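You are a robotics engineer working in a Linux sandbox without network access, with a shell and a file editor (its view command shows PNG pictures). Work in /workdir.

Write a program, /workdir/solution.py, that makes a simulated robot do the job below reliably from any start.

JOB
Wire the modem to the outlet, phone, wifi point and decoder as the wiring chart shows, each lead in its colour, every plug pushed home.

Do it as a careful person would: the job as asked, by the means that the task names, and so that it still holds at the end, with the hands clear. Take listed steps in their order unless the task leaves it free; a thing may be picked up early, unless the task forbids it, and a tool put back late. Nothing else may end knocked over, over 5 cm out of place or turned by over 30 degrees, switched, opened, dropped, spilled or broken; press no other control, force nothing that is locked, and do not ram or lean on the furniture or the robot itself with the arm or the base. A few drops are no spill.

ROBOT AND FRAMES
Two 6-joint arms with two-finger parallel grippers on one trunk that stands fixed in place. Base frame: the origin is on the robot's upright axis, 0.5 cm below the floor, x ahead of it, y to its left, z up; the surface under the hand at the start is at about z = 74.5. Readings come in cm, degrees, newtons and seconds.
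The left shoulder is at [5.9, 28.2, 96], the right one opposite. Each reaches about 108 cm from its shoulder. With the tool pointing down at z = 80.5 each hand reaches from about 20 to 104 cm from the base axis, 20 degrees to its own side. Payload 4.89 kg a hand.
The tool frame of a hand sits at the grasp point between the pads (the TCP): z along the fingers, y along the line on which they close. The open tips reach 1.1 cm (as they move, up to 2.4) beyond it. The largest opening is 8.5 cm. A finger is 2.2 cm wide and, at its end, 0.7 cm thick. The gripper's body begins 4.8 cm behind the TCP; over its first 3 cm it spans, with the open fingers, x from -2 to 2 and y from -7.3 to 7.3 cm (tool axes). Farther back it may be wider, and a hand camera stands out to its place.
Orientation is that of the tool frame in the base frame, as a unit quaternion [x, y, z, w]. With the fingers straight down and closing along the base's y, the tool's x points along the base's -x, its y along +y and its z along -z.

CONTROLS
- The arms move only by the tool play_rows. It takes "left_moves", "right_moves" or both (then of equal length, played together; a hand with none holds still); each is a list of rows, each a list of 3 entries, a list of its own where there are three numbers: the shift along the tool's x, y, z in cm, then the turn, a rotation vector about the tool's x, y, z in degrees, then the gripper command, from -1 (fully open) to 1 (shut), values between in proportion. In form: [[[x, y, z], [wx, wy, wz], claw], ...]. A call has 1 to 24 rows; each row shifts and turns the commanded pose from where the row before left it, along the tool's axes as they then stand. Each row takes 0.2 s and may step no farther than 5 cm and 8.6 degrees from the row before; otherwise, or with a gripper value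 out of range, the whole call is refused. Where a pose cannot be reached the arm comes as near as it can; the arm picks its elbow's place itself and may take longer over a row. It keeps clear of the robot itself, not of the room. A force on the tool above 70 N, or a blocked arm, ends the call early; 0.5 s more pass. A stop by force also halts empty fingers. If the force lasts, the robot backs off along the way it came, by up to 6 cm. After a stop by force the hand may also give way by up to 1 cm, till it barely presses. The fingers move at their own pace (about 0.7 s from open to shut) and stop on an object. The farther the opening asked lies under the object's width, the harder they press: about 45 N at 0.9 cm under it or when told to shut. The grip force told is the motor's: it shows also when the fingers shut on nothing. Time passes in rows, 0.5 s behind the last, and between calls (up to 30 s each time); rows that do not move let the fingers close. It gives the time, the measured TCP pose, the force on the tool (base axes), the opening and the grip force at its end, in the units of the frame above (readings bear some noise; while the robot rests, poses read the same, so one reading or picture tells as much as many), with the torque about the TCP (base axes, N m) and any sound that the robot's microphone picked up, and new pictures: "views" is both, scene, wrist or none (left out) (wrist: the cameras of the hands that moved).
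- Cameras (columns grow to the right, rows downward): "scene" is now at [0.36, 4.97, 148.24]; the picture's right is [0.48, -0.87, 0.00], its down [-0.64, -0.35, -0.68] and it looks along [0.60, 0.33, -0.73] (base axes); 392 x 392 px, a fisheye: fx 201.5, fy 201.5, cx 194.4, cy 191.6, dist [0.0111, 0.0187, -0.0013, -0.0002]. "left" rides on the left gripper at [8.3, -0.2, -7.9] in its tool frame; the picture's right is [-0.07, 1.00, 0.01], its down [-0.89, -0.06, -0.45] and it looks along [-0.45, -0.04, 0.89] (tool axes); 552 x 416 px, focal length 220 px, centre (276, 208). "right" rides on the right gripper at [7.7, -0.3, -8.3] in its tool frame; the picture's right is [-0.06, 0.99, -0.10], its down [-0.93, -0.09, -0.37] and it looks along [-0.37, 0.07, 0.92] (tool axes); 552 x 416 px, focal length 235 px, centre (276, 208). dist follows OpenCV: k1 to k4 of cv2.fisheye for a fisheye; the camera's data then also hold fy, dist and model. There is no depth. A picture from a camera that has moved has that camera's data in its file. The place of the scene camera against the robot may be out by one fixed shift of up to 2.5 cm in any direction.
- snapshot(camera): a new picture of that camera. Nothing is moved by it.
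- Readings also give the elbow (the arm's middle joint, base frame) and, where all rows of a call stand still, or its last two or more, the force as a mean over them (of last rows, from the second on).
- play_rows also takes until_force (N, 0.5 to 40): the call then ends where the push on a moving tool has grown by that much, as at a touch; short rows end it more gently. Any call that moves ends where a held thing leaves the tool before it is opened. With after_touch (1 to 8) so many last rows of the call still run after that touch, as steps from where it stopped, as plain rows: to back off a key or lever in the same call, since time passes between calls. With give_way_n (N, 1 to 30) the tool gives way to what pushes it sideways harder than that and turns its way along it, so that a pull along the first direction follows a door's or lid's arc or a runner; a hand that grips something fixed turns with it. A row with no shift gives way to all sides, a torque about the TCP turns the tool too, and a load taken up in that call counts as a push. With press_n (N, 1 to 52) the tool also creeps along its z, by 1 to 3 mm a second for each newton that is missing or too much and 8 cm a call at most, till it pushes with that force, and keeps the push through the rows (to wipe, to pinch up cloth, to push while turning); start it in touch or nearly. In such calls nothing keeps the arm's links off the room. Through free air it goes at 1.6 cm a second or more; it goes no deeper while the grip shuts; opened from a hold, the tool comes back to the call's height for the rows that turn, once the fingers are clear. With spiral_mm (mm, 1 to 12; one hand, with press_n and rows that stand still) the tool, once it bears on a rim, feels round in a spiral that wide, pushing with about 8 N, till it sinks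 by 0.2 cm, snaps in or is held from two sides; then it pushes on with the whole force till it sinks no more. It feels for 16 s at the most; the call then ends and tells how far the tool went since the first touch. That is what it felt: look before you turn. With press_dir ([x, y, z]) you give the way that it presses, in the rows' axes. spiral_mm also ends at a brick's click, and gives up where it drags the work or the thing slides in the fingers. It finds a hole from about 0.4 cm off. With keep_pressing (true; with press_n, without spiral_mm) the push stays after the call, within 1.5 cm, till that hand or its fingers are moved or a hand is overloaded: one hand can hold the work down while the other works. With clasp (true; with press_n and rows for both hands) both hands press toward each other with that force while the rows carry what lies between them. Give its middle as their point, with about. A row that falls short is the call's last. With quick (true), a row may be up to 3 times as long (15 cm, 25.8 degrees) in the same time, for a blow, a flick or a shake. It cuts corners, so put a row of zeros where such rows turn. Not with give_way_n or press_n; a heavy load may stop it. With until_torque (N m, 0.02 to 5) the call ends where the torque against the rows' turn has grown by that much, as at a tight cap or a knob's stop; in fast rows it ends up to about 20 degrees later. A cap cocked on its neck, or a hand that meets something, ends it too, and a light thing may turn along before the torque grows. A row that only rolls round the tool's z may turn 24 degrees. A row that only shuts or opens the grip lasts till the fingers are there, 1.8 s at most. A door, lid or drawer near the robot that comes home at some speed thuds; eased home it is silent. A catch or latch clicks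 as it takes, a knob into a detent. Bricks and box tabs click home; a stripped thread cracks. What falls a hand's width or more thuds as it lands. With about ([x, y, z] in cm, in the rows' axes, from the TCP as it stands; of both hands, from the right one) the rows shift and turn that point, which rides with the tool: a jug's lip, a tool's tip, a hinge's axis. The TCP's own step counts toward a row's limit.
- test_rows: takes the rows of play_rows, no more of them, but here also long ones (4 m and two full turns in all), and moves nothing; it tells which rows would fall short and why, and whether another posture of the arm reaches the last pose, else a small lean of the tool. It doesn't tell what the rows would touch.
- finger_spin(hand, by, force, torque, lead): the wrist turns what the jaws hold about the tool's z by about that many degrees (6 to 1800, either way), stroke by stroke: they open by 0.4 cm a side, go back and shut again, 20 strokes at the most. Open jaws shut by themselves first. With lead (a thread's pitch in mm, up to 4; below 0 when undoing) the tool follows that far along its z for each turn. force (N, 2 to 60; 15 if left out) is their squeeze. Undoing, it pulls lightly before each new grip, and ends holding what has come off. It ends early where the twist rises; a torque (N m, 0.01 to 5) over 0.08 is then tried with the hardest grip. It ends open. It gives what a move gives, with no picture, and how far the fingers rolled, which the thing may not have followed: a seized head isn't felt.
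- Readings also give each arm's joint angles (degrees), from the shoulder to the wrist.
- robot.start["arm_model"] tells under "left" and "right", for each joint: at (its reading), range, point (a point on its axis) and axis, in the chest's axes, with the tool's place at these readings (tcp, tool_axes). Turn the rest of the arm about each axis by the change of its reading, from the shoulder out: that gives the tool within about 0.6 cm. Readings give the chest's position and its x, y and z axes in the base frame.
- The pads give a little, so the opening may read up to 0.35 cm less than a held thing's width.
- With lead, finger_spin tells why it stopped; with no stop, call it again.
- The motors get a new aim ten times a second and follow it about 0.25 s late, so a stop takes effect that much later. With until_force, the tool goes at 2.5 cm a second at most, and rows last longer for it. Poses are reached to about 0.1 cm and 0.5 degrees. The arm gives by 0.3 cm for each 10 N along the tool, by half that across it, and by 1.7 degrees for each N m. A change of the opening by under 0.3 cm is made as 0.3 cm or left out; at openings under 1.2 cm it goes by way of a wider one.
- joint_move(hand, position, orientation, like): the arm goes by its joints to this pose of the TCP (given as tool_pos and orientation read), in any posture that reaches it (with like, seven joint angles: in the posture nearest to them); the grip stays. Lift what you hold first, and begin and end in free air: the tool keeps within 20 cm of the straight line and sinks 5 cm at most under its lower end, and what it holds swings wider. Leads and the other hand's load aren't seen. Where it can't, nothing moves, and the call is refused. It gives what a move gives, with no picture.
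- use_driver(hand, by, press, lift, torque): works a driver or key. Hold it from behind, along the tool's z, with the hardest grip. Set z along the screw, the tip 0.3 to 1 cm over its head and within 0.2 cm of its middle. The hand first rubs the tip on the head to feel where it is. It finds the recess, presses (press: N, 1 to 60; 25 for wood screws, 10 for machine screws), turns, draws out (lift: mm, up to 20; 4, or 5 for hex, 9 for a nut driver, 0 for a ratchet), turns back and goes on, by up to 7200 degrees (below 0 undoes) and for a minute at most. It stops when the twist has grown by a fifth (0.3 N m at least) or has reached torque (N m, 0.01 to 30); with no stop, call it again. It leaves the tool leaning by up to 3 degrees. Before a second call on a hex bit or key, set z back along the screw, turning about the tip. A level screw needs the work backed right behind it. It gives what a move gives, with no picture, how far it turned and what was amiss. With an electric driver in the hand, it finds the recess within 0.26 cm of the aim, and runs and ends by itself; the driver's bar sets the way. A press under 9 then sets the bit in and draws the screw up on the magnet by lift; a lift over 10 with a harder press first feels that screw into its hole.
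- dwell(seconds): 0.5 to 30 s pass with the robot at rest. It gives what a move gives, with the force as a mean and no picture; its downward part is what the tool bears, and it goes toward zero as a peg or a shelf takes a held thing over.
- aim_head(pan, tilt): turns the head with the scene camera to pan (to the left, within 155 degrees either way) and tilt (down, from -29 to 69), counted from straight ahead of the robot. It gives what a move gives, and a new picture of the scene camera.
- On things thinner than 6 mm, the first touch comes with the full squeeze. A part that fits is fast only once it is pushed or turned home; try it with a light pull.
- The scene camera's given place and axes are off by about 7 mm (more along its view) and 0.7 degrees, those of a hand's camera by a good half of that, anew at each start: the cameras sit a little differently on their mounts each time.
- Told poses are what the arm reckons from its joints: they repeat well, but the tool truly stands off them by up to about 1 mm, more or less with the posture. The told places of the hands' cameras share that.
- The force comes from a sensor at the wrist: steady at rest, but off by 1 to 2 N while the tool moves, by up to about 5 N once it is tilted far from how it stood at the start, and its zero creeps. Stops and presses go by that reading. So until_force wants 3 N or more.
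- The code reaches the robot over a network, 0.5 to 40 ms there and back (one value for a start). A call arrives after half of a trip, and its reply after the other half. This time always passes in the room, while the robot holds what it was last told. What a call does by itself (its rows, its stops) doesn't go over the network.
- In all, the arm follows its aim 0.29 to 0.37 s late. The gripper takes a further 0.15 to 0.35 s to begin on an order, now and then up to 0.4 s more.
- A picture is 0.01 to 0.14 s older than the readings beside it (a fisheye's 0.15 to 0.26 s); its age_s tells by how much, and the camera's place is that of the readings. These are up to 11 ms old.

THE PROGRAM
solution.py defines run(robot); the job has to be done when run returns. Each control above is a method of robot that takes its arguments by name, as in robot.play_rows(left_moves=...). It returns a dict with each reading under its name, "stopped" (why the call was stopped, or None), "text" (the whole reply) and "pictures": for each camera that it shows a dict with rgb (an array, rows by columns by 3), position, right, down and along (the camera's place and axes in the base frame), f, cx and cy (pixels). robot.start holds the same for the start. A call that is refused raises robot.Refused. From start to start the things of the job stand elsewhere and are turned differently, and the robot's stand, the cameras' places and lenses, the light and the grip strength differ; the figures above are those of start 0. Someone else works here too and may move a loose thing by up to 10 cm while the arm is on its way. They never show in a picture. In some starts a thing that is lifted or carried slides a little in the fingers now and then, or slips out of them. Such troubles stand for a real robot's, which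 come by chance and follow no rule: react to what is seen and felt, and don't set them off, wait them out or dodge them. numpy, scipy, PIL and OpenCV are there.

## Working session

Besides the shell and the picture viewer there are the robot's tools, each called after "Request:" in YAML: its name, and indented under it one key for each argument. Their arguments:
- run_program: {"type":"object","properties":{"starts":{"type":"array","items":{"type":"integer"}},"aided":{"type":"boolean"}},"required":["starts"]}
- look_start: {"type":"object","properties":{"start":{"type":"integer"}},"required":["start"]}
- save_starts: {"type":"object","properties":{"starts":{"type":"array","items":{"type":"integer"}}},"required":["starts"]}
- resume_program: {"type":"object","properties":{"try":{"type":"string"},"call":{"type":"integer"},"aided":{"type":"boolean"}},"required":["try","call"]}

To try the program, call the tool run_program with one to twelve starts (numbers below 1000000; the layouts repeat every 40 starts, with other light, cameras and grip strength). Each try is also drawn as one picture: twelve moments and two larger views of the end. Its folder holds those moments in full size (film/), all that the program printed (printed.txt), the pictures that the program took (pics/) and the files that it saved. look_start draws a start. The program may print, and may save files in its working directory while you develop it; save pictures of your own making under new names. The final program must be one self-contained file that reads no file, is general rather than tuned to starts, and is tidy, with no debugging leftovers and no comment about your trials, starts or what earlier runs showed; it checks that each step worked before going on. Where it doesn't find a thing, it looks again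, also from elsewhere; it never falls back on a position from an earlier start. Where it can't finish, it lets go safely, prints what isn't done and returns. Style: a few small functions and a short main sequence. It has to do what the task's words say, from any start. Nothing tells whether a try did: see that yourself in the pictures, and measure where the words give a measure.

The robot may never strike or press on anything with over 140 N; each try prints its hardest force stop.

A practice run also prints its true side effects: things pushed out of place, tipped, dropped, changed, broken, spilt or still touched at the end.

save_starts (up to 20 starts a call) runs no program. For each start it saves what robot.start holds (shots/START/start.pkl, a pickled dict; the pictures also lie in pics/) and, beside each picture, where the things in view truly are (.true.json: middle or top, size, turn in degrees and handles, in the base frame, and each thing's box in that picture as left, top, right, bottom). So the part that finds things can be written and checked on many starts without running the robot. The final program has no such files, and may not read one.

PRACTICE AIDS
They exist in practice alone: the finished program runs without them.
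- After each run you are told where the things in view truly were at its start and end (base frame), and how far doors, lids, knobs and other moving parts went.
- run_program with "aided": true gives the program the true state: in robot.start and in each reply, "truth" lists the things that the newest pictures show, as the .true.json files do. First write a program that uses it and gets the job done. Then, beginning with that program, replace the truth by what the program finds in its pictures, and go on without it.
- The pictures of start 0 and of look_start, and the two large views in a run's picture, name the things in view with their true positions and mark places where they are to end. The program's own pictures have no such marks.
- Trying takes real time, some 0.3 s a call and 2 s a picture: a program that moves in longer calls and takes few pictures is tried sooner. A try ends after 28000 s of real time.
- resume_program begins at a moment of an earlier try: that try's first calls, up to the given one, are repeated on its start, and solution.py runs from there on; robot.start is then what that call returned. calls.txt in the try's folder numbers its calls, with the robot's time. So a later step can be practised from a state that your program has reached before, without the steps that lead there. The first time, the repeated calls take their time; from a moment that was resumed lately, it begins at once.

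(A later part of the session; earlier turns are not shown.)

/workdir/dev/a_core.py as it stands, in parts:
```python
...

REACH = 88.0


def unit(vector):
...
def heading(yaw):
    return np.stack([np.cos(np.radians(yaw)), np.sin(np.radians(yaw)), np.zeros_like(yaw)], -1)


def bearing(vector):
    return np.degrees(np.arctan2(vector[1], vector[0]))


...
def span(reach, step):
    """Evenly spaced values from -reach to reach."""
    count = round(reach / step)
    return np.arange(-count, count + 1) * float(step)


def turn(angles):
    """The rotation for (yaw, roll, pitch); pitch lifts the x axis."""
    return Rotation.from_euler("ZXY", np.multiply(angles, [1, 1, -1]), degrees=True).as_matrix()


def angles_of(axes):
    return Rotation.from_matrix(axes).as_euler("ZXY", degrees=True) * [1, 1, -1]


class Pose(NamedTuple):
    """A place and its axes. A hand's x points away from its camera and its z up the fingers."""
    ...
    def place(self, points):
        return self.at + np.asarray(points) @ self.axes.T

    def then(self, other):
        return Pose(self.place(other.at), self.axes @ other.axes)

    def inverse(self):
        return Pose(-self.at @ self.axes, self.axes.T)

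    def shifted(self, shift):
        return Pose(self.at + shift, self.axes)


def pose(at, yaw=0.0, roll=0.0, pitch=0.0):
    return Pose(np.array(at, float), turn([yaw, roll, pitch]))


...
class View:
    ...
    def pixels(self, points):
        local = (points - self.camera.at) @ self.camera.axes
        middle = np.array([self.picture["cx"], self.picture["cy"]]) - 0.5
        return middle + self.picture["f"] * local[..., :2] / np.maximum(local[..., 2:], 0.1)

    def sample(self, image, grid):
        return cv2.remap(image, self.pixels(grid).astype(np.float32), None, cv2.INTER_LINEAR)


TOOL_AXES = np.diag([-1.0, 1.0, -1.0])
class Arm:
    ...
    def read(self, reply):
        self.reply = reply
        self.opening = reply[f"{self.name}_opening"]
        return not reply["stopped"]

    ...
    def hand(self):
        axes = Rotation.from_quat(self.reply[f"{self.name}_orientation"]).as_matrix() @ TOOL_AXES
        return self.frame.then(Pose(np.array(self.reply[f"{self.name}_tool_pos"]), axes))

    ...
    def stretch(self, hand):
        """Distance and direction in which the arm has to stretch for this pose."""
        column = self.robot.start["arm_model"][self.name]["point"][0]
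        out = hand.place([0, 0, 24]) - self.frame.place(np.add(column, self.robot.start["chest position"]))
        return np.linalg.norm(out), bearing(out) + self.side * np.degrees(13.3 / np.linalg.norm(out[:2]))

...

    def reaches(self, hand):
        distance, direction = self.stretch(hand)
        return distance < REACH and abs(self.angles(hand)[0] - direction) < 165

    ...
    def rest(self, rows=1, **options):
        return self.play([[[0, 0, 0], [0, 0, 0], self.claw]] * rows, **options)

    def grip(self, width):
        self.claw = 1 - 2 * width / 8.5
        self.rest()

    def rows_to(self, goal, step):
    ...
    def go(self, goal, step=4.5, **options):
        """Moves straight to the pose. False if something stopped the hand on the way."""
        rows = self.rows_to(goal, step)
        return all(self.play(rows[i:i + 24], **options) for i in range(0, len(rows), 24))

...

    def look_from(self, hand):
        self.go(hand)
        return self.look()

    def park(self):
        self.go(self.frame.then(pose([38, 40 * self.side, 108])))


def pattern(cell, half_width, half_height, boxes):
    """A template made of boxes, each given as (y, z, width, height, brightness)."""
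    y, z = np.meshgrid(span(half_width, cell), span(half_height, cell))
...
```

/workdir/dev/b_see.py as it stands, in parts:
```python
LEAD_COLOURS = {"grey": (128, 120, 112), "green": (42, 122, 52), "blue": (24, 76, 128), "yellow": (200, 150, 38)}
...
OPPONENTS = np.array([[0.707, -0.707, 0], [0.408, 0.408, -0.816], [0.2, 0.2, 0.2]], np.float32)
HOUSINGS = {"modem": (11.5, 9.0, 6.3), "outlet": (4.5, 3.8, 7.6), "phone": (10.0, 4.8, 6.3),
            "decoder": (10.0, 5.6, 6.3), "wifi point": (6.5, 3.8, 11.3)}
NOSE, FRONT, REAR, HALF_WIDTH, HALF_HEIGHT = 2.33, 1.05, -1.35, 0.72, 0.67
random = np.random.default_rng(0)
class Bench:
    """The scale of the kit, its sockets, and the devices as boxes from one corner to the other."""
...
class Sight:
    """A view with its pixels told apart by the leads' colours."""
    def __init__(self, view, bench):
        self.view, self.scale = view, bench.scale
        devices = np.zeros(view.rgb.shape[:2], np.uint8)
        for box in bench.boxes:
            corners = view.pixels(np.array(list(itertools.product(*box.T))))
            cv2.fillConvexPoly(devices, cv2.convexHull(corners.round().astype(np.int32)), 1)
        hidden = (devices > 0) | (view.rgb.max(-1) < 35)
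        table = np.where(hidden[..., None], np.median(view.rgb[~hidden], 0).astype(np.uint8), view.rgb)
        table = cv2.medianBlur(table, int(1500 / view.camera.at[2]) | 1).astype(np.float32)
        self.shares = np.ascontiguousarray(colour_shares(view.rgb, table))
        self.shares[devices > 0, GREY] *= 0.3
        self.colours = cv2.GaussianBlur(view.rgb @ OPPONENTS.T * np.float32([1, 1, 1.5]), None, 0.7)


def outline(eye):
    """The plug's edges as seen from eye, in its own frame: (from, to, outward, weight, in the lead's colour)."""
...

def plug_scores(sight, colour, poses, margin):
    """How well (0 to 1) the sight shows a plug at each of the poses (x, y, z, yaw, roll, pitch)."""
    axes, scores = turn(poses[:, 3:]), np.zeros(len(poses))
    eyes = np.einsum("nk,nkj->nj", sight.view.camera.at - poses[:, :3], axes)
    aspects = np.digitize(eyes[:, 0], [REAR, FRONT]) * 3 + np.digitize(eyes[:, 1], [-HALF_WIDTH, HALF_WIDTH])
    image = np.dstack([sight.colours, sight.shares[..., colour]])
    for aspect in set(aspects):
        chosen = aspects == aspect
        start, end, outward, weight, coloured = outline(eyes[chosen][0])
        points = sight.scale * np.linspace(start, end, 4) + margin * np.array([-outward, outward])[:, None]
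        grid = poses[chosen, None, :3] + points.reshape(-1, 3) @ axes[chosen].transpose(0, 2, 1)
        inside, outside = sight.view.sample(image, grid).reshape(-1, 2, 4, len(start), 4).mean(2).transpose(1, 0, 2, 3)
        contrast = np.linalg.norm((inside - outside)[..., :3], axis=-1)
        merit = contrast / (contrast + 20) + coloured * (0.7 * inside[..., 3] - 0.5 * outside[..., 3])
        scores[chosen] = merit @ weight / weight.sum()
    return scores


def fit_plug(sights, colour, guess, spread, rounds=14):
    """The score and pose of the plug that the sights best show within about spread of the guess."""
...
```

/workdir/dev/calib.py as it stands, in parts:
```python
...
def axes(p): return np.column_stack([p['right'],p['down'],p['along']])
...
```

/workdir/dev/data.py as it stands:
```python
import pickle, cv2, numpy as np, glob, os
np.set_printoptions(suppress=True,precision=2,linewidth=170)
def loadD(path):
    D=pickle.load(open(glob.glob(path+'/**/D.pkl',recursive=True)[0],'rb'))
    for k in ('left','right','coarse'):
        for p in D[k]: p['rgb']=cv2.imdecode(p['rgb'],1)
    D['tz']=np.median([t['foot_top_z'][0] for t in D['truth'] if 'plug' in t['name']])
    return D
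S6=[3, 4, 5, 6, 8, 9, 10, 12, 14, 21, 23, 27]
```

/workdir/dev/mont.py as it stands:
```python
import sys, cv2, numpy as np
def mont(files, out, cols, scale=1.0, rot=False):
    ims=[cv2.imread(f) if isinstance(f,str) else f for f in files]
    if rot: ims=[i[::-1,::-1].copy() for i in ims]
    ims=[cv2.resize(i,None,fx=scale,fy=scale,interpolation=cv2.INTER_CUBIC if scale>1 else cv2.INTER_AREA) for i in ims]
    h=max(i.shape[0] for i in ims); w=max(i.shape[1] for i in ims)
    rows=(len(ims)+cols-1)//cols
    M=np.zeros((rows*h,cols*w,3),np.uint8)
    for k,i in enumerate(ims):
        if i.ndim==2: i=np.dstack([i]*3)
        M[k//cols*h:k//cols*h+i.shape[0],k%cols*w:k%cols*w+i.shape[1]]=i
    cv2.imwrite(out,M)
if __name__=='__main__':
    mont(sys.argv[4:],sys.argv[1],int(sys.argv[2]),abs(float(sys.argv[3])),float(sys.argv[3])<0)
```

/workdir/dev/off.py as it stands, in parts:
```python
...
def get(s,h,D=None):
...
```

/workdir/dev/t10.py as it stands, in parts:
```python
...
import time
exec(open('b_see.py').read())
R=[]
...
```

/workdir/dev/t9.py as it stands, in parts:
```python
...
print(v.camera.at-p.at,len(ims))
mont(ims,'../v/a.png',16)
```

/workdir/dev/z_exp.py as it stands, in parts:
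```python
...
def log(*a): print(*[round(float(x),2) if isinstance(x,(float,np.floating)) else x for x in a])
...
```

```bash
cd /workdir/dev; cat > t11.py <<'E'
from off import *
from mont import mont
exec(open('b_see.py').read())
ims=[];prof={}
for s in S6:
  for h in ('left','right'):
    V,T,k=get(s,h)
    B=Bench(k,{'outlet':35.5*Y,'phone':21.5*Y,'decoder':-21.5*Y,'wifi point':-36.5*Y})
    for a,b in zip(V[10::2],V[11::2]):
        c,p=a.plug
        if (s,c) not in ((10,'green'),(8,'yellow'),(6,'grey'),(23,'blue'),(14,'grey')): continue
        S=[Sight(a,B),Sight(b,B)]
        g=pose([*(p.at[:2]),.67*k],angles_of(p.axes)[0])
        sc,q=fit_plug(S,list(LEAD_COLOURS).index(c),g,[.3,.3,0,6,0,0])
        for v in (a,b):
            m=v.pixels(q.at); M=np.float32([[5,0,150-5*m[0]],[0,5,110-5*m[1]]])
            im=cv2.warpAffine(v.rgb[...,::-1],M,(300,220),flags=cv2.INTER_CUBIC)
            st,en,*_=outline(q.inverse().place(v.camera.at))
            for u,w in zip(st,en):
                e=((v.pixels(q.place(k*np.array([u,w])))-m)*5+[150,110]).round().astype(int)
                cv2.line(im,tuple(map(int,e[0])),tuple(map(int,e[1])),(255,0,255),1)
            ims.append(im)
mont(ims,'../v/a.png',4)
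E
python3 t11.py
```

```text
(no output)
```

View /workdir/v/a.png

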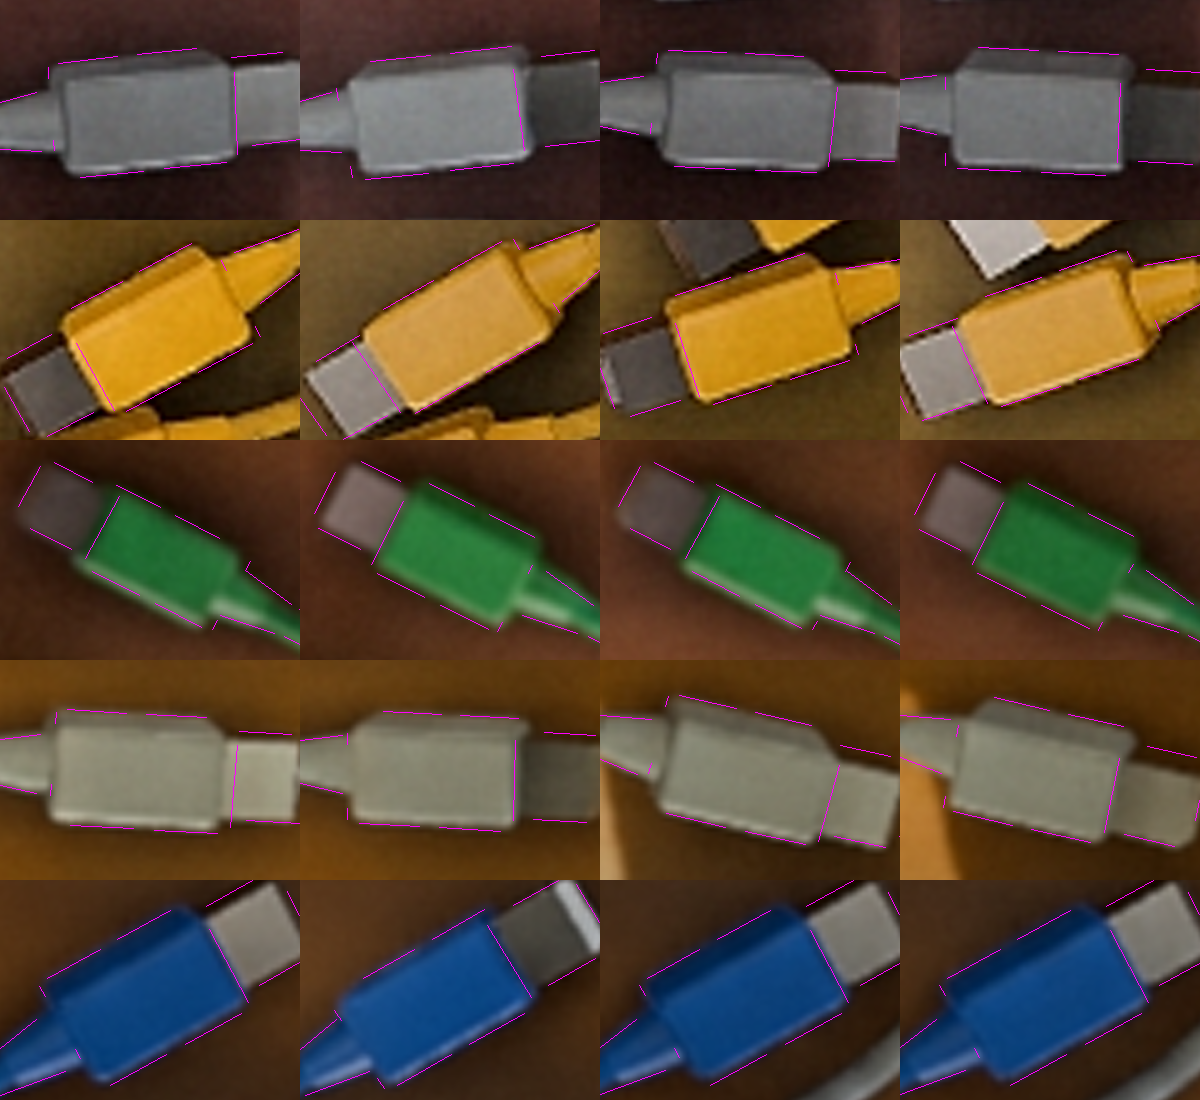

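```bash
cd /workdir/dev; cat >> b_see.py <<'E'


def plan_view(centre, reach, cell, height):
    """A level grid of points around centre."""
    x, y = np.meshgrid(centre[0] + span(reach, cell), centre[1] + span(reach, cell), indexing="ij")
    return np.dstack([x, y, np.full_like(x, height)])


def loose_plugs(sight, colour):
    """Score and pose of what looks like a plug of this colour on the table, the best first."""
    grid = plan_view(sight.view.camera.at, 28, 0.2, HALF_HEIGHT)
    shares = cv2.GaussianBlur(sight.view.sample(sight.shares, grid), None, 1.0)
    thick = cv2.erode(shares.sum(-1), cv2.getStructuringElement(cv2.MORPH_ELLIPSE, (5, 5)))
    blobs = cv2.GaussianBlur(thick * shares[..., colour], None, 2.0) * (grid[..., 0] < 9)
    peaks = (blobs == cv2.dilate(blobs, np.ones((7, 7)))) & (blobs > 0.08)
    seeds = grid[peaks][np.argsort(-blobs[peaks])[:8]]
    fits = [fit_plug([sight], colour, pose(seed), [0.7, 0.7, 0, 150, 0, 0]) for seed in seeds]
    return distinct(fits)


def distinct(fits):
    """The fits, the best first, without those that lie on a better one."""
    kept = []
    for score, plug in sorted(fits, key=lambda fit: -fit[0]):
        if all(np.linalg.norm(plug.at - other.at) > 1.3 for _, other in kept):
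            kept.append((score, plug))
    return kept
E
cat > t12.py <<'E'
from off import *
import time
exec(open('b_see.py').read())
TP=[];FP=[]
for s in S6:
  for h in ('left','right'):
    V,T,k=get(s,h)
    B=Bench(k,{'outlet':35.5*Y,'phone':21.5*Y,'decoder':-21.5*Y,'wifi point':-36.5*Y})
    for i,v in enumerate(V[8:10]):
        S=Sight(v,B)
        for ci,c in enumerate(LEAD_COLOURS):
            t=time.time(); F=loose_plugs(S,ci); t=time.time()-t; used=set()
            for n,p in T:
                if n!=c: continue
                m=[j for j,(sc,q) in enumerate(F) if np.linalg.norm((q.at-p.at)[:2])<.8 and q.axes[:,0]@p.axes[:,0]>.95]
                used|=set(m); px=v.pixels(p.place([[-3,0,0],[2.5,0,0]]))
                if (px<[8,8]).any() or (px>[544,408]).any() or abs(p.at-v.camera.at)[:2].max()>22: continue
                sc=F[m[0]][0] if m else 0; TP.append(sc)
                if sc<.75: print('weak',s,h,i,c,round(sc,2),p.at,v.camera.at)
            for j,(sc,q) in enumerate(F):
                if j not in used:
                    FP.append(sc)
                    if sc>.65: print('false',s,h,i,c,round(sc,2),q.at,angles_of(q.axes)[0].round(),min(np.linalg.norm(q.at-p.at) for n,p in T).round(1))
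print(np.percentile(TP,[2,5,25,50]),np.percentile(FP,[50,90,98]),len(TP),len(FP),t)
E
python3 t12.py
```

```text
false 3 left 0 grey 0.71 [-25.69   3.34   0.67] 87.0 0.3
false 3 left 0 grey 0.66 [-17.38   4.64   0.67] -97.0 0.9
false 3 left 0 yellow 0.72 [-14.42  17.72   0.67] -93.0 1.1
false 3 left 1 grey 0.73 [-25.5    3.48   0.67] 85.0 0.2
false 3 left 1 grey 0.66 [-17.1    5.56   0.67] -99.0 0.2
false 3 left 1 blue 0.66 [-16.12  -0.01   0.67] 66.0 1.4
false 3 left 1 yellow 0.7 [-15.37  17.64   0.67] 85.0 0.3
false 3 left 1 yellow 0.66 [-15.    14.54   0.67] 65.0 2.9
false 3 right 0 grey 0.73 [-17.19   5.58   0.67] -93.0 0.2
false 3 right 1 yellow 0.77 [-15.01  16.11   0.67] -100.0 1.3
false 4 left 0 grey 0.71 [-14.84   9.56   0.67] -73.0 0.2
false 4 left 0 grey 0.7 [-13.72  15.17   0.67] -134.0 0.2
false 4 left 0 grey 0.69 [-9.34 -2.25  0.67] 104.0 0.2
false 4 left 0 grey 0.68 [-13.12  -1.69   0.67] 86.0 0.1
weak 4 left 1 green 0.7 [-14.95   9.46   0.72] [-35.33  13.16  31.63]
false 4 right 0 grey 0.71 [-13.15  -1.43   0.67] 88.0 0.2
false 4 right 0 grey 0.68 [-7.22 10.84  0.67] -113.0 0.3
false 4 right 0 grey 0.68 [-10.51 -17.01   0.67] 94.0 4.7
false 4 right 0 grey 0.68 [-9.36 -1.97  0.67] 104.0 0.2
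weak 4 right 1 green 0.74 [-22.57  10.84   0.7 ] [-36.25 -10.11  32.33]
weak 4 right 1 green 0.67 [-14.77   9.47   0.7 ] [-36.25 -10.11  32.33]
false 5 left 0 grey 0.69 [-18.45  -6.89   0.67] 104.0 0.3
false 5 left 0 grey 0.68 [-13.96   0.72   0.67] -111.0 0.2
false 5 left 0 grey 0.67 [-15.82   6.19   0.67] -140.0 0.1
false 5 left 0 yellow 0.69 [-12.72   9.62   0.67] 55.0 4.7
false 5 left 1 yellow 0.71 [-13.15   8.58   0.67] -103.0 3.7
false 5 right 0 grey 0.67 [-5.27 -9.71  0.67] 71.0 0.1
false 5 right 0 blue 0.67 [ -8.99 -21.89   0.67] -107.0 12.8
false 5 right 1 grey 0.72 [-18.21  -6.68   0.67] 104.0 0.2
false 5 right 1 yellow 0.77 [-13.14   8.24   0.67] -107.0 3.5
false 5 right 1 yellow 0.68 [-11.53  11.72   0.67] -81.0 7.1
false 6 left 0 grey 0.74 [-24.81  -2.68   0.67] -98.0 0.8
false 6 left 0 grey 0.71 [-18.91  13.25   0.67] -86.0 1.1
false 6 left 0 grey 0.7 [-10.97  -0.44   0.67] 111.0 0.3
false 6 left 0 grey 0.69 [-18.04  -1.69   0.67] -92.0 0.9
false 6 left 0 grey 0.65 [-10.73  15.38   0.67] -88.0 0.2
false 6 left 0 yellow 0.73 [-18.81  19.35   0.67] -74.0 5.0
false 6 left 0 yellow 0.65 [-19.17  22.93   0.67] 86.0 8.5
false 6 right 0 grey 0.67 [-18.    -0.68   0.67] -91.0 0.2
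weak 6 right 0 blue 0.6 [-0.84 -3.1   0.74] [-20.81 -20.7   31.77]
false 6 right 1 grey 0.67 [-24.68  -1.74   0.67] -98.0 0.2
false 8 right 0 grey 0.7 [  2.72 -12.54   0.67] 169.0 6.1
false 8 right 0 grey 0.69 [-16.82 -20.54   0.67] 101.0 0.1
false 9 left 0 grey 0.67 [-7.2   1.02  0.67] -71.0 0.8
false 9 left 0 grey 0.67 [-23.76  16.34   0.67] -32.0 0.3
weak 9 left 0 yellow 0 [-8.94  1.26  0.81] [-22.68  19.15  31.77]
weak 9 left 1 grey 0 [-14.98  -4.58   0.81] [-36.38  10.72  31.86]
false 9 left 1 grey 0.72 [-21.56 -13.69   0.67] 125.0 0.3
false 9 left 1 yellow 0.79 [-9.18  4.73  0.67] -84.0 3.5
false 9 left 1 yellow 0.71 [-21.68 -13.54   0.67] 125.0 0.3
false 9 right 0 grey 0.74 [-26.83 -18.85   0.67] 123.0 7.7
false 9 right 0 grey 0.72 [-21.7  -13.13   0.67] 124.0 0.1
false 9 right 0 blue 1.16 [-26.73 -18.95   0.67] 123.0 7.7
false 9 right 0 yellow 0.78 [-9.51  5.72  0.67] -64.0 4.3
false 9 right 1 grey 0.68 [-26.75 -18.72   0.67] 121.0 7.6
false 9 right 1 blue 1.04 [-26.69 -18.93   0.67] 122.0 7.7
false 10 left 0 yellow 0.68 [-6.21 22.55  0.67] -93.0 3.2
weak 10 left 1 grey 0.62 [-18.01  -1.76   0.76] [-35.26  10.12  32.25]
weak 10 left 1 green 0.65 [-19.51  14.24   0.76] [-35.26  10.12  32.25]
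false 10 right 0 grey 0.68 [-27.26  -8.63   0.67] 76.0 0.2
false 10 right 1 grey 0.65 [-19.06  14.73   0.67] -120.0 0.4
false 12 left 0 grey 0.74 [-19.23  12.2    0.67] -54.0 0.2
false 12 left 0 grey 0.73 [-25.61  13.7    0.67] -81.0 0.1
false 12 left 0 grey 0.7 [-19.43  -1.6    0.67] 94.0 0.1
false 12 left 0 grey 0.69 [-27.7   -4.39   0.67] 106.0 0.2
false 12 left 0 grey 0.68 [-27.67  11.03   0.67] -66.0 0.1
false 12 left 0 grey 0.68 [-9.14 20.24  0.67] -47.0 0.1
false 12 left 1 grey 0.71 [-25.61  13.81   0.67] -79.0 0.1
false 12 left 1 grey 0.7 [-27.68  -4.43   0.67] 104.0 0.2
weak 12 left 1 yellow 0.75 [-19.39  12.26   0.65] [-36.4   10.74  33.05]
false 12 right 0 grey 0.69 [-27.86  -4.02   0.67] 105.0 0.3
false 14 left 0 grey 0.82 [-14.09  13.46   0.67] 111.0 0.9
false 14 left 0 grey 0.77 [-15.84   2.2    0.67] -68.0 0.7
false 14 left 0 grey 0.72 [-10.14  15.15   0.67] -79.0 0.1
false 14 left 0 grey 0.68 [-11.2    2.32   0.67] -74.0 0.2
false 14 left 0 yellow 0.67 [ 3.52 15.7   0.67] -174.0 13.8
false 14 left 1 grey 0.7 [-14.11  13.48   0.67] 115.0 0.9
false 14 left 1 grey 0.69 [-20.49 -12.51   0.67] -63.0 0.3
false 14 left 1 grey 0.68 [-13.87  20.29   0.67] -106.0 6.1
false 14 right 0 grey 0.82 [-24.15 -14.57   0.67] 96.0 0.3
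false 14 right 0 grey 0.81 [-20.44 -12.64   0.67] 118.0 0.3
false 14 right 1 grey 0.8 [-20.37 -12.75   0.67] 118.0 0.2
false 14 right 1 grey 0.77 [-24.06 -14.69   0.67] 95.0 0.2
false 14 right 1 grey 0.73 [-5.8  12.33  0.67] -153.0 5.0
false 14 right 1 grey 0.66 [-10.11  15.17   0.67] -80.0 0.2
false 21 left 0 grey 0.77 [-14.33   8.51   0.67] -77.0 0.2
false 21 left 0 grey 0.73 [-20.02   4.54   0.67] -69.0 0.1
false 21 left 0 grey 0.69 [-27.1    3.84   0.67] -87.0 0.1
weak 21 left 1 green 0.7 [-20.08   4.57   0.66] [-35.33  11.84  33.26]
weak 21 left 1 yellow 0.72 [-14.47   8.42   0.66] [-35.33  11.84  33.26]
weak 21 right 0 grey 0 [ -7.47 -11.63   0.71] [-22.91 -19.68  33.66]
false 21 right 0 grey 0.74 [-17.79 -16.29   0.67] 124.0 0.2
false 21 right 0 grey 0.7 [-21.45 -18.83   0.67] 123.0 0.1
false 21 right 0 grey 0.66 [-27.21   4.12   0.67] -87.0 0.4
false 21 right 1 grey 0.7 [-21.22 -18.94   0.67] 125.0 0.3
false 21 right 1 grey 0.68 [-17.67 -16.31   0.67] 125.0 0.2
weak 21 right 1 blue 0.75 [-17.84 -16.49   0.71] [-36.86 -11.24  33.37]
weak 23 left 0 grey 0.73 [-21.11   0.36   0.69] [-22.96  19.6   33.2 ]
false 23 left 0 grey 0.75 [-19.97  -4.96   0.67] -64.0 2.3
false 23 left 0 grey 0.67 [-27.13   7.9    0.67] -104.0 0.1
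false 23 left 0 grey 0.67 [-22.66  -9.36   0.67] 124.0 0.2
weak 23 left 1 grey 0.75 [-21.68   3.71   0.99] [-36.88  11.5   33.01]
false 23 left 1 grey 0.72 [-18.52  -5.28   0.67] 142.0 1.8
weak 23 right 0 grey 0 [-21.09   0.29   0.83] [-21.33 -21.62  32.52]
false 23 right 0 grey 0.92 [-21.62   4.45   0.67] 80.0 0.9
false 23 right 0 grey 0.72 [-21.23   0.11   0.67] -66.0 0.3
false 23 right 0 grey 0.7 [-18.69  -5.27   0.67] 143.0 1.8
false 23 right 0 grey 0.7 [-22.65  -9.37   0.67] 122.0 0.2
false 23 right 1 grey 0.68 [-22.64  -9.33   0.67] 121.0 0.2
false 23 right 1 grey 0.67 [-19.44  -4.93   0.67] -72.0 2.2
false 23 right 1 grey 0.67 [-27.17   8.03   0.67] -104.0 0.2
weak 27 left 1 green 0.68 [-19.42   0.98   0.63] [-34.65  11.71  31.92]
weak 27 right 0 grey 0 [-0.75 -5.87  0.88] [-20.27 -20.07  32.76]
false 27 right 0 grey 0.81 [-20.9  -12.58   0.67] 81.0 0.2
false 27 right 0 grey 0.81 [-23.36  -8.53   0.67] 91.0 0.5
false 27 right 0 grey 0.67 [-10.52   3.99   0.67] -83.0 0.3
false 27 right 0 grey 0.66 [-7.81  4.57  0.67] -103.0 0.4
[0.   0.69 0.82 0.91] [0.61 0.72 0.81] 195 312 0.004870891571044922
```

```bash
cd /workdir/dev; python3 - <<'E'
s=open('b_see.py').read()
a=s.index('def plug_scores'); b=s.index('def plan_view')
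s=s[:a]+'''TOP_FACE = np.array(list(itertools.product((-1.0, -0.15, 0.7), (-0.45, 0, 0.45), [0.5])))


def plug_scores(sight, colour, poses, slack):
    """How well the sight shows a plug at each of the poses (x, y, z, yaw, roll, pitch); about 1 for a plain one."""
    axes, scores = turn(poses[:, 3:]), np.zeros(len(poses))

    def sample(points, chosen):
        grid = poses[chosen, None, :3] + sight.scale * points.reshape(-1, 3) @ axes[chosen].transpose(0, 2, 1)
        return sight.view.sample(sight.layers[colour], grid).reshape(-1, *points.shape[:-1], 4)

    eyes = np.einsum("nk,nkj->nj", sight.view.camera.at - poses[:, :3], axes)
    margin = slack + 0.006 * np.linalg.norm(eyes[0])
    aspects = np.digitize(eyes[:, 0], [REAR, FRONT]) * 3 + np.digitize(eyes[:, 1], [-HALF_WIDTH, HALF_WIDTH])
    for aspect in set(aspects):
        chosen = aspects == aspect
        start, end, outward, weight, coloured = outline(eyes[chosen][0])
        inside, outside = (sample(np.linspace(start, end, 4) + way * margin * outward, chosen).mean(1) for way in (-1, 1))
        contrast = np.linalg.norm((inside - outside)[..., :3], axis=-1)
        merit = contrast / (contrast + 25) + coloured * (0.7 * inside[..., 3] - 0.5 * outside[..., 3])
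        filled = sample(TOP_FACE, chosen)[..., 3].mean(1)
        scores[chosen] = merit @ weight / weight.sum() * np.sqrt(0.05 + filled)
    return scores


def fit_plug(sights, colour, guess, spread):
    """The score and pose of the plug that the sights best show within about spread of the guess."""
    best = np.array([[*guess.at, *angles_of(guess.axes)]])
    for shrink in np.geomspace(1, 0.02, 12):
        count = int(150 + 900 * shrink)
        trials = best[random.integers(len(best), size=count)] + shrink * random.normal(size=(count, 6)) * spread
        trials = np.vstack([best, trials])
        scores = np.mean([plug_scores(sight, colour, trials, 0.15 * shrink) for sight in sights], 0)
        best = trials[np.argsort(-scores)[:count // 20]]
    return scores.max(), pose(best[0, :3], *best[0, 3:])


'''+s[b:]
a=s.index('def loose_plugs')
s=s[:a]+'''class Plug(NamedTuple):
    score: float
    pose: Pose
    colour: int


def loose_plugs(sight):
    """What looks like a plug lying on the table, the likeliest first."""
    grid = plan_view(sight.view.camera.at, 0.8 * sight.view.camera.at[2], 0.2, HALF_HEIGHT * sight.scale)
    shares = cv2.GaussianBlur(sight.view.sample(sight.shares, grid), None, 1.0)
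    thick = cv2.erode(shares.sum(-1), cv2.getStructuringElement(cv2.MORPH_ELLIPSE, (5, 5)))
    found = []
    for colour in range(len(LEAD_COLOURS)):
        blobs = cv2.GaussianBlur(thick * shares[..., colour], None, 2.0) * (grid[..., 0] < 9)
        peaks = (blobs == cv2.dilate(blobs, np.ones((7, 7)))) & (blobs > 0.08)
        for seed in grid[peaks][np.argsort(-blobs[peaks])[:8]]:
            _, rough = fit_plug([sight], colour, pose(seed), [0.7, 0.7, 0, 150, 0, 0])
            found += [Plug(*fit_plug([sight], colour, guess, [0.7, 0.7, 0, 10, 0, 0]), colour)
                      for guess in (rough, rough.then(pose([-0.3, 0, 0], 180)))]
    return distinct(found)


def distinct(plugs):
    """The plugs, the likeliest first, without those that lie on a likelier one."""
    kept = []
    for plug in sorted(plugs, key=lambda plug: -plug.score):
        if all((abs(other.pose.inverse().place(plug.pose.at))[:2] > [3, 1.1]).any() for other in kept):
            kept.append(plug)
    return kept
'''
s=s.replace("        self.colours = cv2.GaussianBlur(view.rgb @ OPPONENTS.T * np.float32([1, 1, 1.5]), None, 0.7)\n","        tones = cv2.GaussianBlur(view.rgb @ OPPONENTS.T * np.float32([1, 1, 1.5]), None, 0.7)\n        self.layers = [np.dstack([tones, share]) for share in np.moveaxis(self.shares, -1, 0)]\n")
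open('b_see.py','w').write(s)
E
cat > t12.py <<'E'
from off import *
import time
exec(open('b_see.py').read())
TP=[];FP=[];N=list(LEAD_COLOURS);out=[]
for s in S6:
  for h in ('left','right'):
    V,T,k=get(s,h)
    B=Bench(k,{'outlet':35.5*Y,'phone':21.5*Y,'decoder':-21.5*Y,'wifi point':-36.5*Y})
    for i,v in enumerate(V[8:10]):
        S=Sight(v,B)
        t=time.time(); F=loose_plugs(S); t=time.time()-t; used=set()
        for n,p in T:
            m=[j for j,(sc,q,c) in enumerate(F) if N[c]==n and np.linalg.norm((q.at-p.at)[:2])<.8 and q.axes[:,0]@p.axes[:,0]>.95]
            used|=set(m); px=v.pixels(p.place([[-3,0,0],[2.5,0,0]]))
            if (px<[8,8]).any() or (px>[544,408]).any() or abs(p.at-v.camera.at)[:2].max()>22: continue
            sc=F[m[0]][0] if m else 0; TP.append(sc)
            if sc<.7: out.append(f'weak {s} {h[0]} {i} {n} {sc:.2f} {p.at[:2].round()}')
        for j,(sc,q,c) in enumerate(F):
            if j not in used:
                FP.append(sc)
                if sc>.6: out.append(f'false {s} {h[0]} {i} {N[c]} {sc:.2f} {q.at[:2].round()} {min(np.linalg.norm(q.at-p.at) for n,p in T):.1f}')
print('; '.join(sorted(out)[:50]))
print(np.percentile(TP,[2,5,25,50]),np.percentile(FP,[50,90,98]),len(TP),len(FP),t)
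E
time python3 t12.py
```

```text
false 10 r 0 grey 0.95 [-17.  -1.] 1.0; false 10 r 0 grey 1.00 [-9. -3.] 0.9; false 14 l 0 yellow 0.61 [ 4. 16.] 13.8; false 14 l 1 grey 0.61 [-24. -13.] 1.7; false 14 l 1 grey 0.67 [-11.  25.] 10.4; false 14 l 1 grey 0.73 [-12.  11.] 4.0; false 14 l 1 grey 0.80 [-14.  20.] 5.9; false 14 r 0 grey 0.61 [  7. -10.] 9.8; false 14 r 1 grey 0.64 [-14.  13.] 0.7; false 14 r 1 grey 0.83 [-6. 12.] 5.1; false 21 l 1 grey 0.74 [ -8. -12.] 0.9; false 23 r 0 grey 0.98 [-22.   5.] 1.0; false 27 r 0 grey 0.61 [ 10. -10.] 11.2; false 3 l 1 green 0.82 [-16.  18.] 1.0; false 5 l 1 yellow 0.64 [-13.   8.] 3.5; false 5 r 1 yellow 0.67 [-13.   8.] 3.9; false 8 r 0 grey 0.82 [  3. -13.] 6.1; false 9 l 1 yellow 0.66 [-10.   5.] 4.3; false 9 r 0 blue 1.22 [-27. -19.] 7.7; false 9 r 0 yellow 0.74 [-8.  3.] 0.7; false 9 r 1 blue 1.14 [-27. -19.] 7.7; weak 10 r 0 grey 0.00 [-18.  -2.]; weak 10 r 0 grey 0.00 [-9. -4.]; weak 12 l 1 yellow 0.64 [-19.  12.]; weak 21 r 0 grey 0.00 [ -7. -12.]; weak 23 l 0 grey 0.00 [-21.   0.]; weak 27 r 0 grey 0.00 [-1. -6.]; weak 3 l 1 green 0.00 [-15.  17.]; weak 4 l 0 yellow 0.69 [-7. 11.]; weak 4 l 1 yellow 0.63 [-14.  15.]; weak 6 r 0 blue 0.40 [-1. -3.]; weak 9 l 0 yellow 0.00 [-9.  1.]; weak 9 l 1 grey 0.00 [-15.  -5.]
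[0.   0.64 0.89 0.98] [0.47 0.67 0.99] 195 125 0.7960336208343506
real	1m7.191s
user	1m6.803s
sys	0m0.306s
```

```bash
cd /workdir/dev; python3 - <<'E'
s=open('a_core.py').read()
s=s.replace('''    def park(self):
        self.go(self.frame.then(pose([38, 40 * self.side, 108])))
''','''    def park(self):
        goal = self.frame.then(pose([38, 40 * self.side, 108]))
        if np.linalg.norm(goal.at - self.hand.at) > 3:
            self.open(WIDE)
            self.go(goal)
''')
s=s.replace('''    def grip(self, width):
        self.claw = 1 - 2 * width / 8.5
        self.rest()
''','''    def open(self, width):
        """Sets the opening that the fingers take with the next move."""
        self.claw = 1 - 2 * width / WIDE

    def grip(self, width):
        self.open(width)
        self.rest()

    def push(self, force, rows=3, **options):
        """Presses toward the sockets. True if a snap was heard."""
        self.rest(rows, press_n=force, press_dir=(TOOL_AXES @ self.hand.axes[0]).tolist(), **options)
        return "snap" in str(self.reply.get("heard"))
''')
s=s.replace("REACH = 88.0\n","REACH = 88.0\nWIDE = 8.5\n")
s=s.replace('''    def look_from(self, hand):
        self.go(hand)
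''','''    def look_from(self, hand):
        self.open(WIDE)
        self.go(hand)
''')
s=s.replace('''    def reaches(self, hand):
        distance, direction = self.stretch(hand)
        return distance < REACH and''','''    def reaches(self, hand, spare=0.0):
        distance, direction = self.stretch(hand)
        return distance < REACH - spare and''')
open('a_core.py','w').write(s)
E
cat > c_act.py <<'E'


def overhead(arm, eye):
    """The pose with the fingers straight down that puts the arm's camera at eye."""
    return pose(np.subtract(eye, arm.camera.at))


def call_up(arms, suits):
    """The arm that suits best (the lowest value), with the other one parked."""
    arm, other = sorted(arms, key=suits)
    other.park()
    return arm


SURVEY = [np.array([x, y, 29.0]) for x in (-15, -27, -40) for y in (0, 14, -14, 30, -30, 46, -46)]


def search(arms, bench, colour, count, doubted):
    """Looks over the table, first where the lead was last seen, till it has seen that many of its plugs."""
    found, stations = [], list(SURVEY)
    hints = [plug.pose.at for plug in bench.last_seen if plug.colour == colour]
    hint = np.mean(hints, 0) if hints else np.array([-16, 0, 0])
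    distances = [np.linalg.norm((eye - hint)[:2]) for eye in stations]
    for eye in (stations[i] for i in np.argsort(distances)):
        if not any(arm.reaches(overhead(arm, eye)) for arm in arms):
            continue
        arm = call_up(arms, lambda arm: (not arm.reaches(overhead(arm, eye)), np.linalg.norm(arm.hand.at - eye)))
        seen = [plug for plug in loose_plugs(Sight(arm.look_from(overhead(arm, eye)), bench))
                if not bench.holds(plug)]
        seen = [plug._replace(score=plug.score - 0.25 * nearness(plug.pose.at, doubted, 1.5)) for plug in seen]
        log("  survey", arm.name, eye, *seen)
        bench.last_seen += [plug for plug in seen if plug.score > 0.75]
        found = [plug for plug in distinct(found + seen) if plug.colour == colour and plug.score > 0.35]
        if sum(plug.score > 0.72 for plug in found) >= count:
            break
    bench.last_seen = [plug for plug in bench.last_seen if plug.colour != colour] + found[:count]
    return found[:count]


def nearness(point, others, radius):
    return sum(np.exp(-np.sum((point - other)[:2] ** 2) / radius ** 2) for other in others)


def close_up_eyes(plug):
    middle = np.array([min(plug.at[0] - 3, -14), plug.at[1], 20])
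    return [middle + side * 4 * heading(bearing(plug.axes[:, 1])) for side in (-1, 1)]


def close_up(arm, bench, plug):
    """Two sights from either side of the plug, and the plug as they show it."""
    sights = [Sight(arm.look_from(overhead(arm, eye)), bench) for eye in close_up_eyes(plug.pose)]
    guesses = [plug.pose.then(pose([x, 0, 0], yaw)) for x, yaw in ((0, 0), (-1, 0), (1, 0), (0, 180))]
    flat = max((fit_plug(sights, plug.colour, guess, [0.6, 0.6, 0, 10, 0, 0]) for guess in guesses), key=lambda fit: fit[0])
    free = fit_plug(sights, plug.colour, flat[1], [0.3, 0.3, 0.5, 5, 0, 8])
    raised = free[1].at[2] > flat[1].at[2] and free[0] > flat[0] + 0.03
    log("  close", arm.name, Plug(*flat, plug.colour), Plug(*free, plug.colour), raised)
    return sights, Plug(*(free if raised else flat), plug.colour)


def trace_cord(sights, plug):
    """Poses along the cord, a centimetre apart, each pointing toward the plug."""
    at, yaw, path = plug.pose.place([-2.4, 0, 0]), bearing(plug.pose.axes[:, 0]), []
    turns, ahead = span(40, 4), np.arange(0.5, 2.6, 0.25)
    while len(path) < 30:
        path.append(pose(at, yaw))
        at = np.array([*at[:2], max(0.3, 0.85 * at[2])])
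        rays = at - ahead[:, None, None] * heading(yaw + turns)
        support = np.mean([sight.view.sample(sight.shares, rays + side * heading(yaw + 90))[..., plug.colour]
                           for sight in sights for side in (-0.2, 0, 0.2)], (0, 1)) - 0.002 * abs(turns)
        if support.max() < 0.15 and len(path) > 2:
            break
        yaw += turns[support.argmax()]
        at = at - heading(yaw)
    return path


def clutter_gauge(sights, plug, cord):
    """A function that tells for points how surely (0 to 1) something but this plug and cord lies there."""
    parts = [(plug.pose, (REAR - 0.2, FRONT + 0.2), HALF_WIDTH + 0.15, HALF_HEIGHT), (plug.pose, (-2.6, NOSE + 0.2), 0.7, 0.4)]
    parts += [(piece, (-0.8, 0.8), 0.5, 0.2) for piece in cord]
    images = [np.minimum(sight.shares.sum(-1), 1) for sight in sights]
    for (sight, image), (part, ends, y, z) in itertools.product(zip(sights, images), parts):
        sight.view.fill(image, part.place(sight.scale * corners(ends, (-y, y), (-z, z))), 0)
    return lambda points: np.max([sight.view.sample(image, points) for sight, image in zip(sights, images)], 0)


def hand_shape(opening):
    """Points on the outside of the gripper and its camera, in the hand's frame."""
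    heights = np.arange(-TIP, 20, 0.6)
    half_x = np.interp(heights, [-TIP, 1, 2.7, 7.8, 9, 16, 17], [1.1, 1.1, 1.5, 2.0, 3.9, 4.2, 6])
    half_y = np.interp(heights, [-TIP, 0, 2.7, 6.5, 9, 10, 16, 17],
                       [opening / 2 + 0.7, opening / 2 + 1.5, opening / 2 + 3.2, 6.5, 6.5, 4.3, 4.2, 6])
    rings = [corners((-x, 0, x), (-y, 0, y), [z]) for x, y, z in zip(half_x, half_y, heights)]
    return np.vstack(rings + [corners((-11, -8, -5), (-3, 0, 3), (7.3, 12))])


TIP = 2.35


class Grasp(NamedTuple):
    cost: float
    hand: Pose
    opening: float
    pluggable: bool


def hand_over(spot, roll, pitch, opening, height=0.0):
    """The hand's pose with its fingertips either side of spot, as low as the table lets them."""
    axes = turn([bearing(spot.axes[:, 0]), roll, pitch])
    lowest = 0.15 + abs(axes[2, :2]) @ [1.1, opening / 2 + 0.6]
    return Pose(np.array([*spot.at[:2], max(lowest, height)]) + TIP * axes[:, 2], axes)


def grasps(plug, cord):
    """The ways to take the plug by its body, or else by its cord."""
    for along, opening, (roll, pitch) in itertools.product(
            (-0.55, -1.1), (2.8, 2.1), ((0, 15), (0, 4), (0, 30), (8, 10), (-8, 10), (16, 4), (-16, 4))):
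        spot = plug.pose.then(pose([along, 0, 0]))
        cost = 0.06 * (2.8 - opening) - 0.1 * along + 0.008 * abs(roll) + 0.003 * abs(pitch - 15)
        yield Grasp(cost, hand_over(spot, roll, pitch, opening, spot.at[2] - 0.3), opening, True)
    for (index, piece), skew, flip, pitch, aside in itertools.product(
            enumerate([plug.pose, *cord[1:]]), (0, -25, 25), (0, 180), (5, 30, 50), (0, -0.4, 0.4)):
        opening = (1.9 if index else 2.8) + 0.03 * abs(skew)
        cost = 0.4 + 0.012 * index + 0.006 * abs(skew) + 0.004 * pitch + 0.1 * abs(aside) + 0.0002 * flip
        yield Grasp(cost, hand_over(piece.then(pose([0, aside, 0], skew + flip)), 0, pitch, opening), opening, False)


def choose_grasp(arm, bench, plug, cord, clutter, failed):
    """The cheapest grasp that the arm can make without meeting a device, or None."""
    options = list(grasps(plug, cord))
    prints = np.array([grasp.hand.place(corners(span(1.2, 0.4), span(1, 0.15) * (grasp.opening / 2 + 0.7), [-TIP]))
                       for grasp in options])
    prints[..., 2] = 0.5
    costs = 4 * clutter(prints).mean(1) + [grasp.cost + 0.3 * nearness(under.mean(0), failed, 1.2)
                                           for grasp, under in zip(options, prints)]
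    for index in np.argsort(costs):
        grasp = options[index]
        if arm.reaches(grasp.hand) and bench.clears(grasp.hand.place(hand_shape(grasp.opening))):
            log("  grasp", grasp.cost, costs[index], grasp.hand, grasp.opening, grasp.pluggable, len(cord))
            return grasp
    return None


def pick(arm, grasp):
    """Closes the fingers at the grasp. True if they hold one thing."""
    arm.open(grasp.opening)
    if not arm.go(grasp.hand.shifted(11 * Z)):
        return False
    if arm.go(grasp.hand.shifted(2 * Z), until_force=8):
        arm.go(grasp.hand, 0.4, until_force=8)
    if np.linalg.norm(arm.hand.at - grasp.hand.at) > 0.6:
        log("  blocked", arm)
        return False
    arm.grip(0)
    log("  gripped", arm)
    return 0.1 < arm.opening < 1.65


def let_go(arm):
    """Opens the fingers a little and takes the hand up and away from the devices."""
    arm.grip(max(arm.opening + 1.0, 2.4) if arm.claw == 1 else arm.opening)
    arm.go(arm.hand.shifted(max(14 - arm.hand.at[2], 0) * Z), 2.0)
    if arm.hand.at[0] > -8:
        arm.go(arm.hand.shifted((-8 - arm.hand.at[0]) * X))


def carry(arm, *goals):
    """Moves what is held through the poses. False if it snags or slips out."""
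    for goal in goals:
        if not arm.go(goal, until_force=10) or arm.opening < 0.1:
            log("  carry stopped", arm)
            return False
    return True


def at_socket(bench, socket, held):
    """The hand's pose at which the nose of the held plug meets the mouth of the socket."""
    return pose(bench.sockets[socket] - NOSE * bench.scale * X).then(held.inverse())


USUAL_HOLD = hand_over(pose([-0.55, 0, 0]), 0, 15, 2.8).inverse().then(pose(HALF_HEIGHT * Z))


def hold_of(arm, plug):
    """The plug's pose in the hand: the fingers have centred and squared it."""
    held = arm.hand.inverse().then(plug.pose)
    return pose(held.at * [1, 0, 1], pitch=angles_of(held.axes)[2])


def plug_in(arm, bench, socket, held):
    """Brings the held plug to the socket and pushes till it snaps home."""
    mouth = at_socket(bench, socket, held)
    if not (arm.reaches(mouth) and bench.clears(mouth.shifted(1.2 * X).place(hand_shape(1.5)), 0)):
        return False
    if not carry(arm, arm.hand.shifted(7 * Z), mouth.shifted([-6, 0, 5])):
        return False
    log("  in hand", held, truth_held(arm))
    if not carry(arm, mouth.shifted([-1.5, 0, 0.6]), mouth.shifted(-0.5 * X)):
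        return False
    arm.go(mouth.shifted(1.0 * X), 0.15, until_force=5)
    snapped = arm.push(14)
    log("  pushed", arm.hand.at - mouth.at, arm)
    if not snapped and arm.hand.at[0] - mouth.at[0] < 0.3:
        snapped = arm.push(12, spiral_mm=8)
        log("  spiral", arm.hand.at - mouth.at, arm)
    for force in (28, 40, 52):
        if snapped or arm.opening < 1 or arm.hand.at[0] - mouth.at[0] < 0.3:
            break
        snapped = arm.push(force, 4, keep_pressing=True)
        log("  push", force, arm.hand.at - mouth.at, arm)
    arm.push(1)
    if not snapped:
        arm.go(arm.hand.shifted(-3 * X), 0.3, until_force=40)
    return snapped


def lay_down(arm, arms, bench, socket, origin, clutter, tether):
    """Puts what was taken at origin on a clear spot, from where an arm can bring it to the socket."""
    anchor = origin.place([-14, 0, 0])
    takers = [other for other in arms if other.reaches(at_socket(bench, socket, USUAL_HOLD))]
    spots = [pose(at, bearing(at - anchor)) for at in corners(np.arange(-32, -10, 1.5), span(42, 1.5), [origin.at[2]])]
    costs = 4 * clutter(np.array([spot.place(corners(np.arange(-2, 8, 0.4), span(3.2, 0.4), [0])) for spot in spots])).mean(1)
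    for index, spot in enumerate(spots):
        moved = np.linalg.norm(spot.at - origin.at)
        costs[index] += (0.01 * abs(moved - 8) + 0.2 * max(5 - moved, 0) + 0.004 * abs(spot.at[1] - bench.sockets[socket][1])
                         + 0.1 * max(13 - np.linalg.norm(spot.at - anchor), 0)
                         + sum(0.3 * max(np.linalg.norm(spot.at - end) - 34, 0) for end in tether))
    return spots, costs, takers
E
```

```text
(no output)
```

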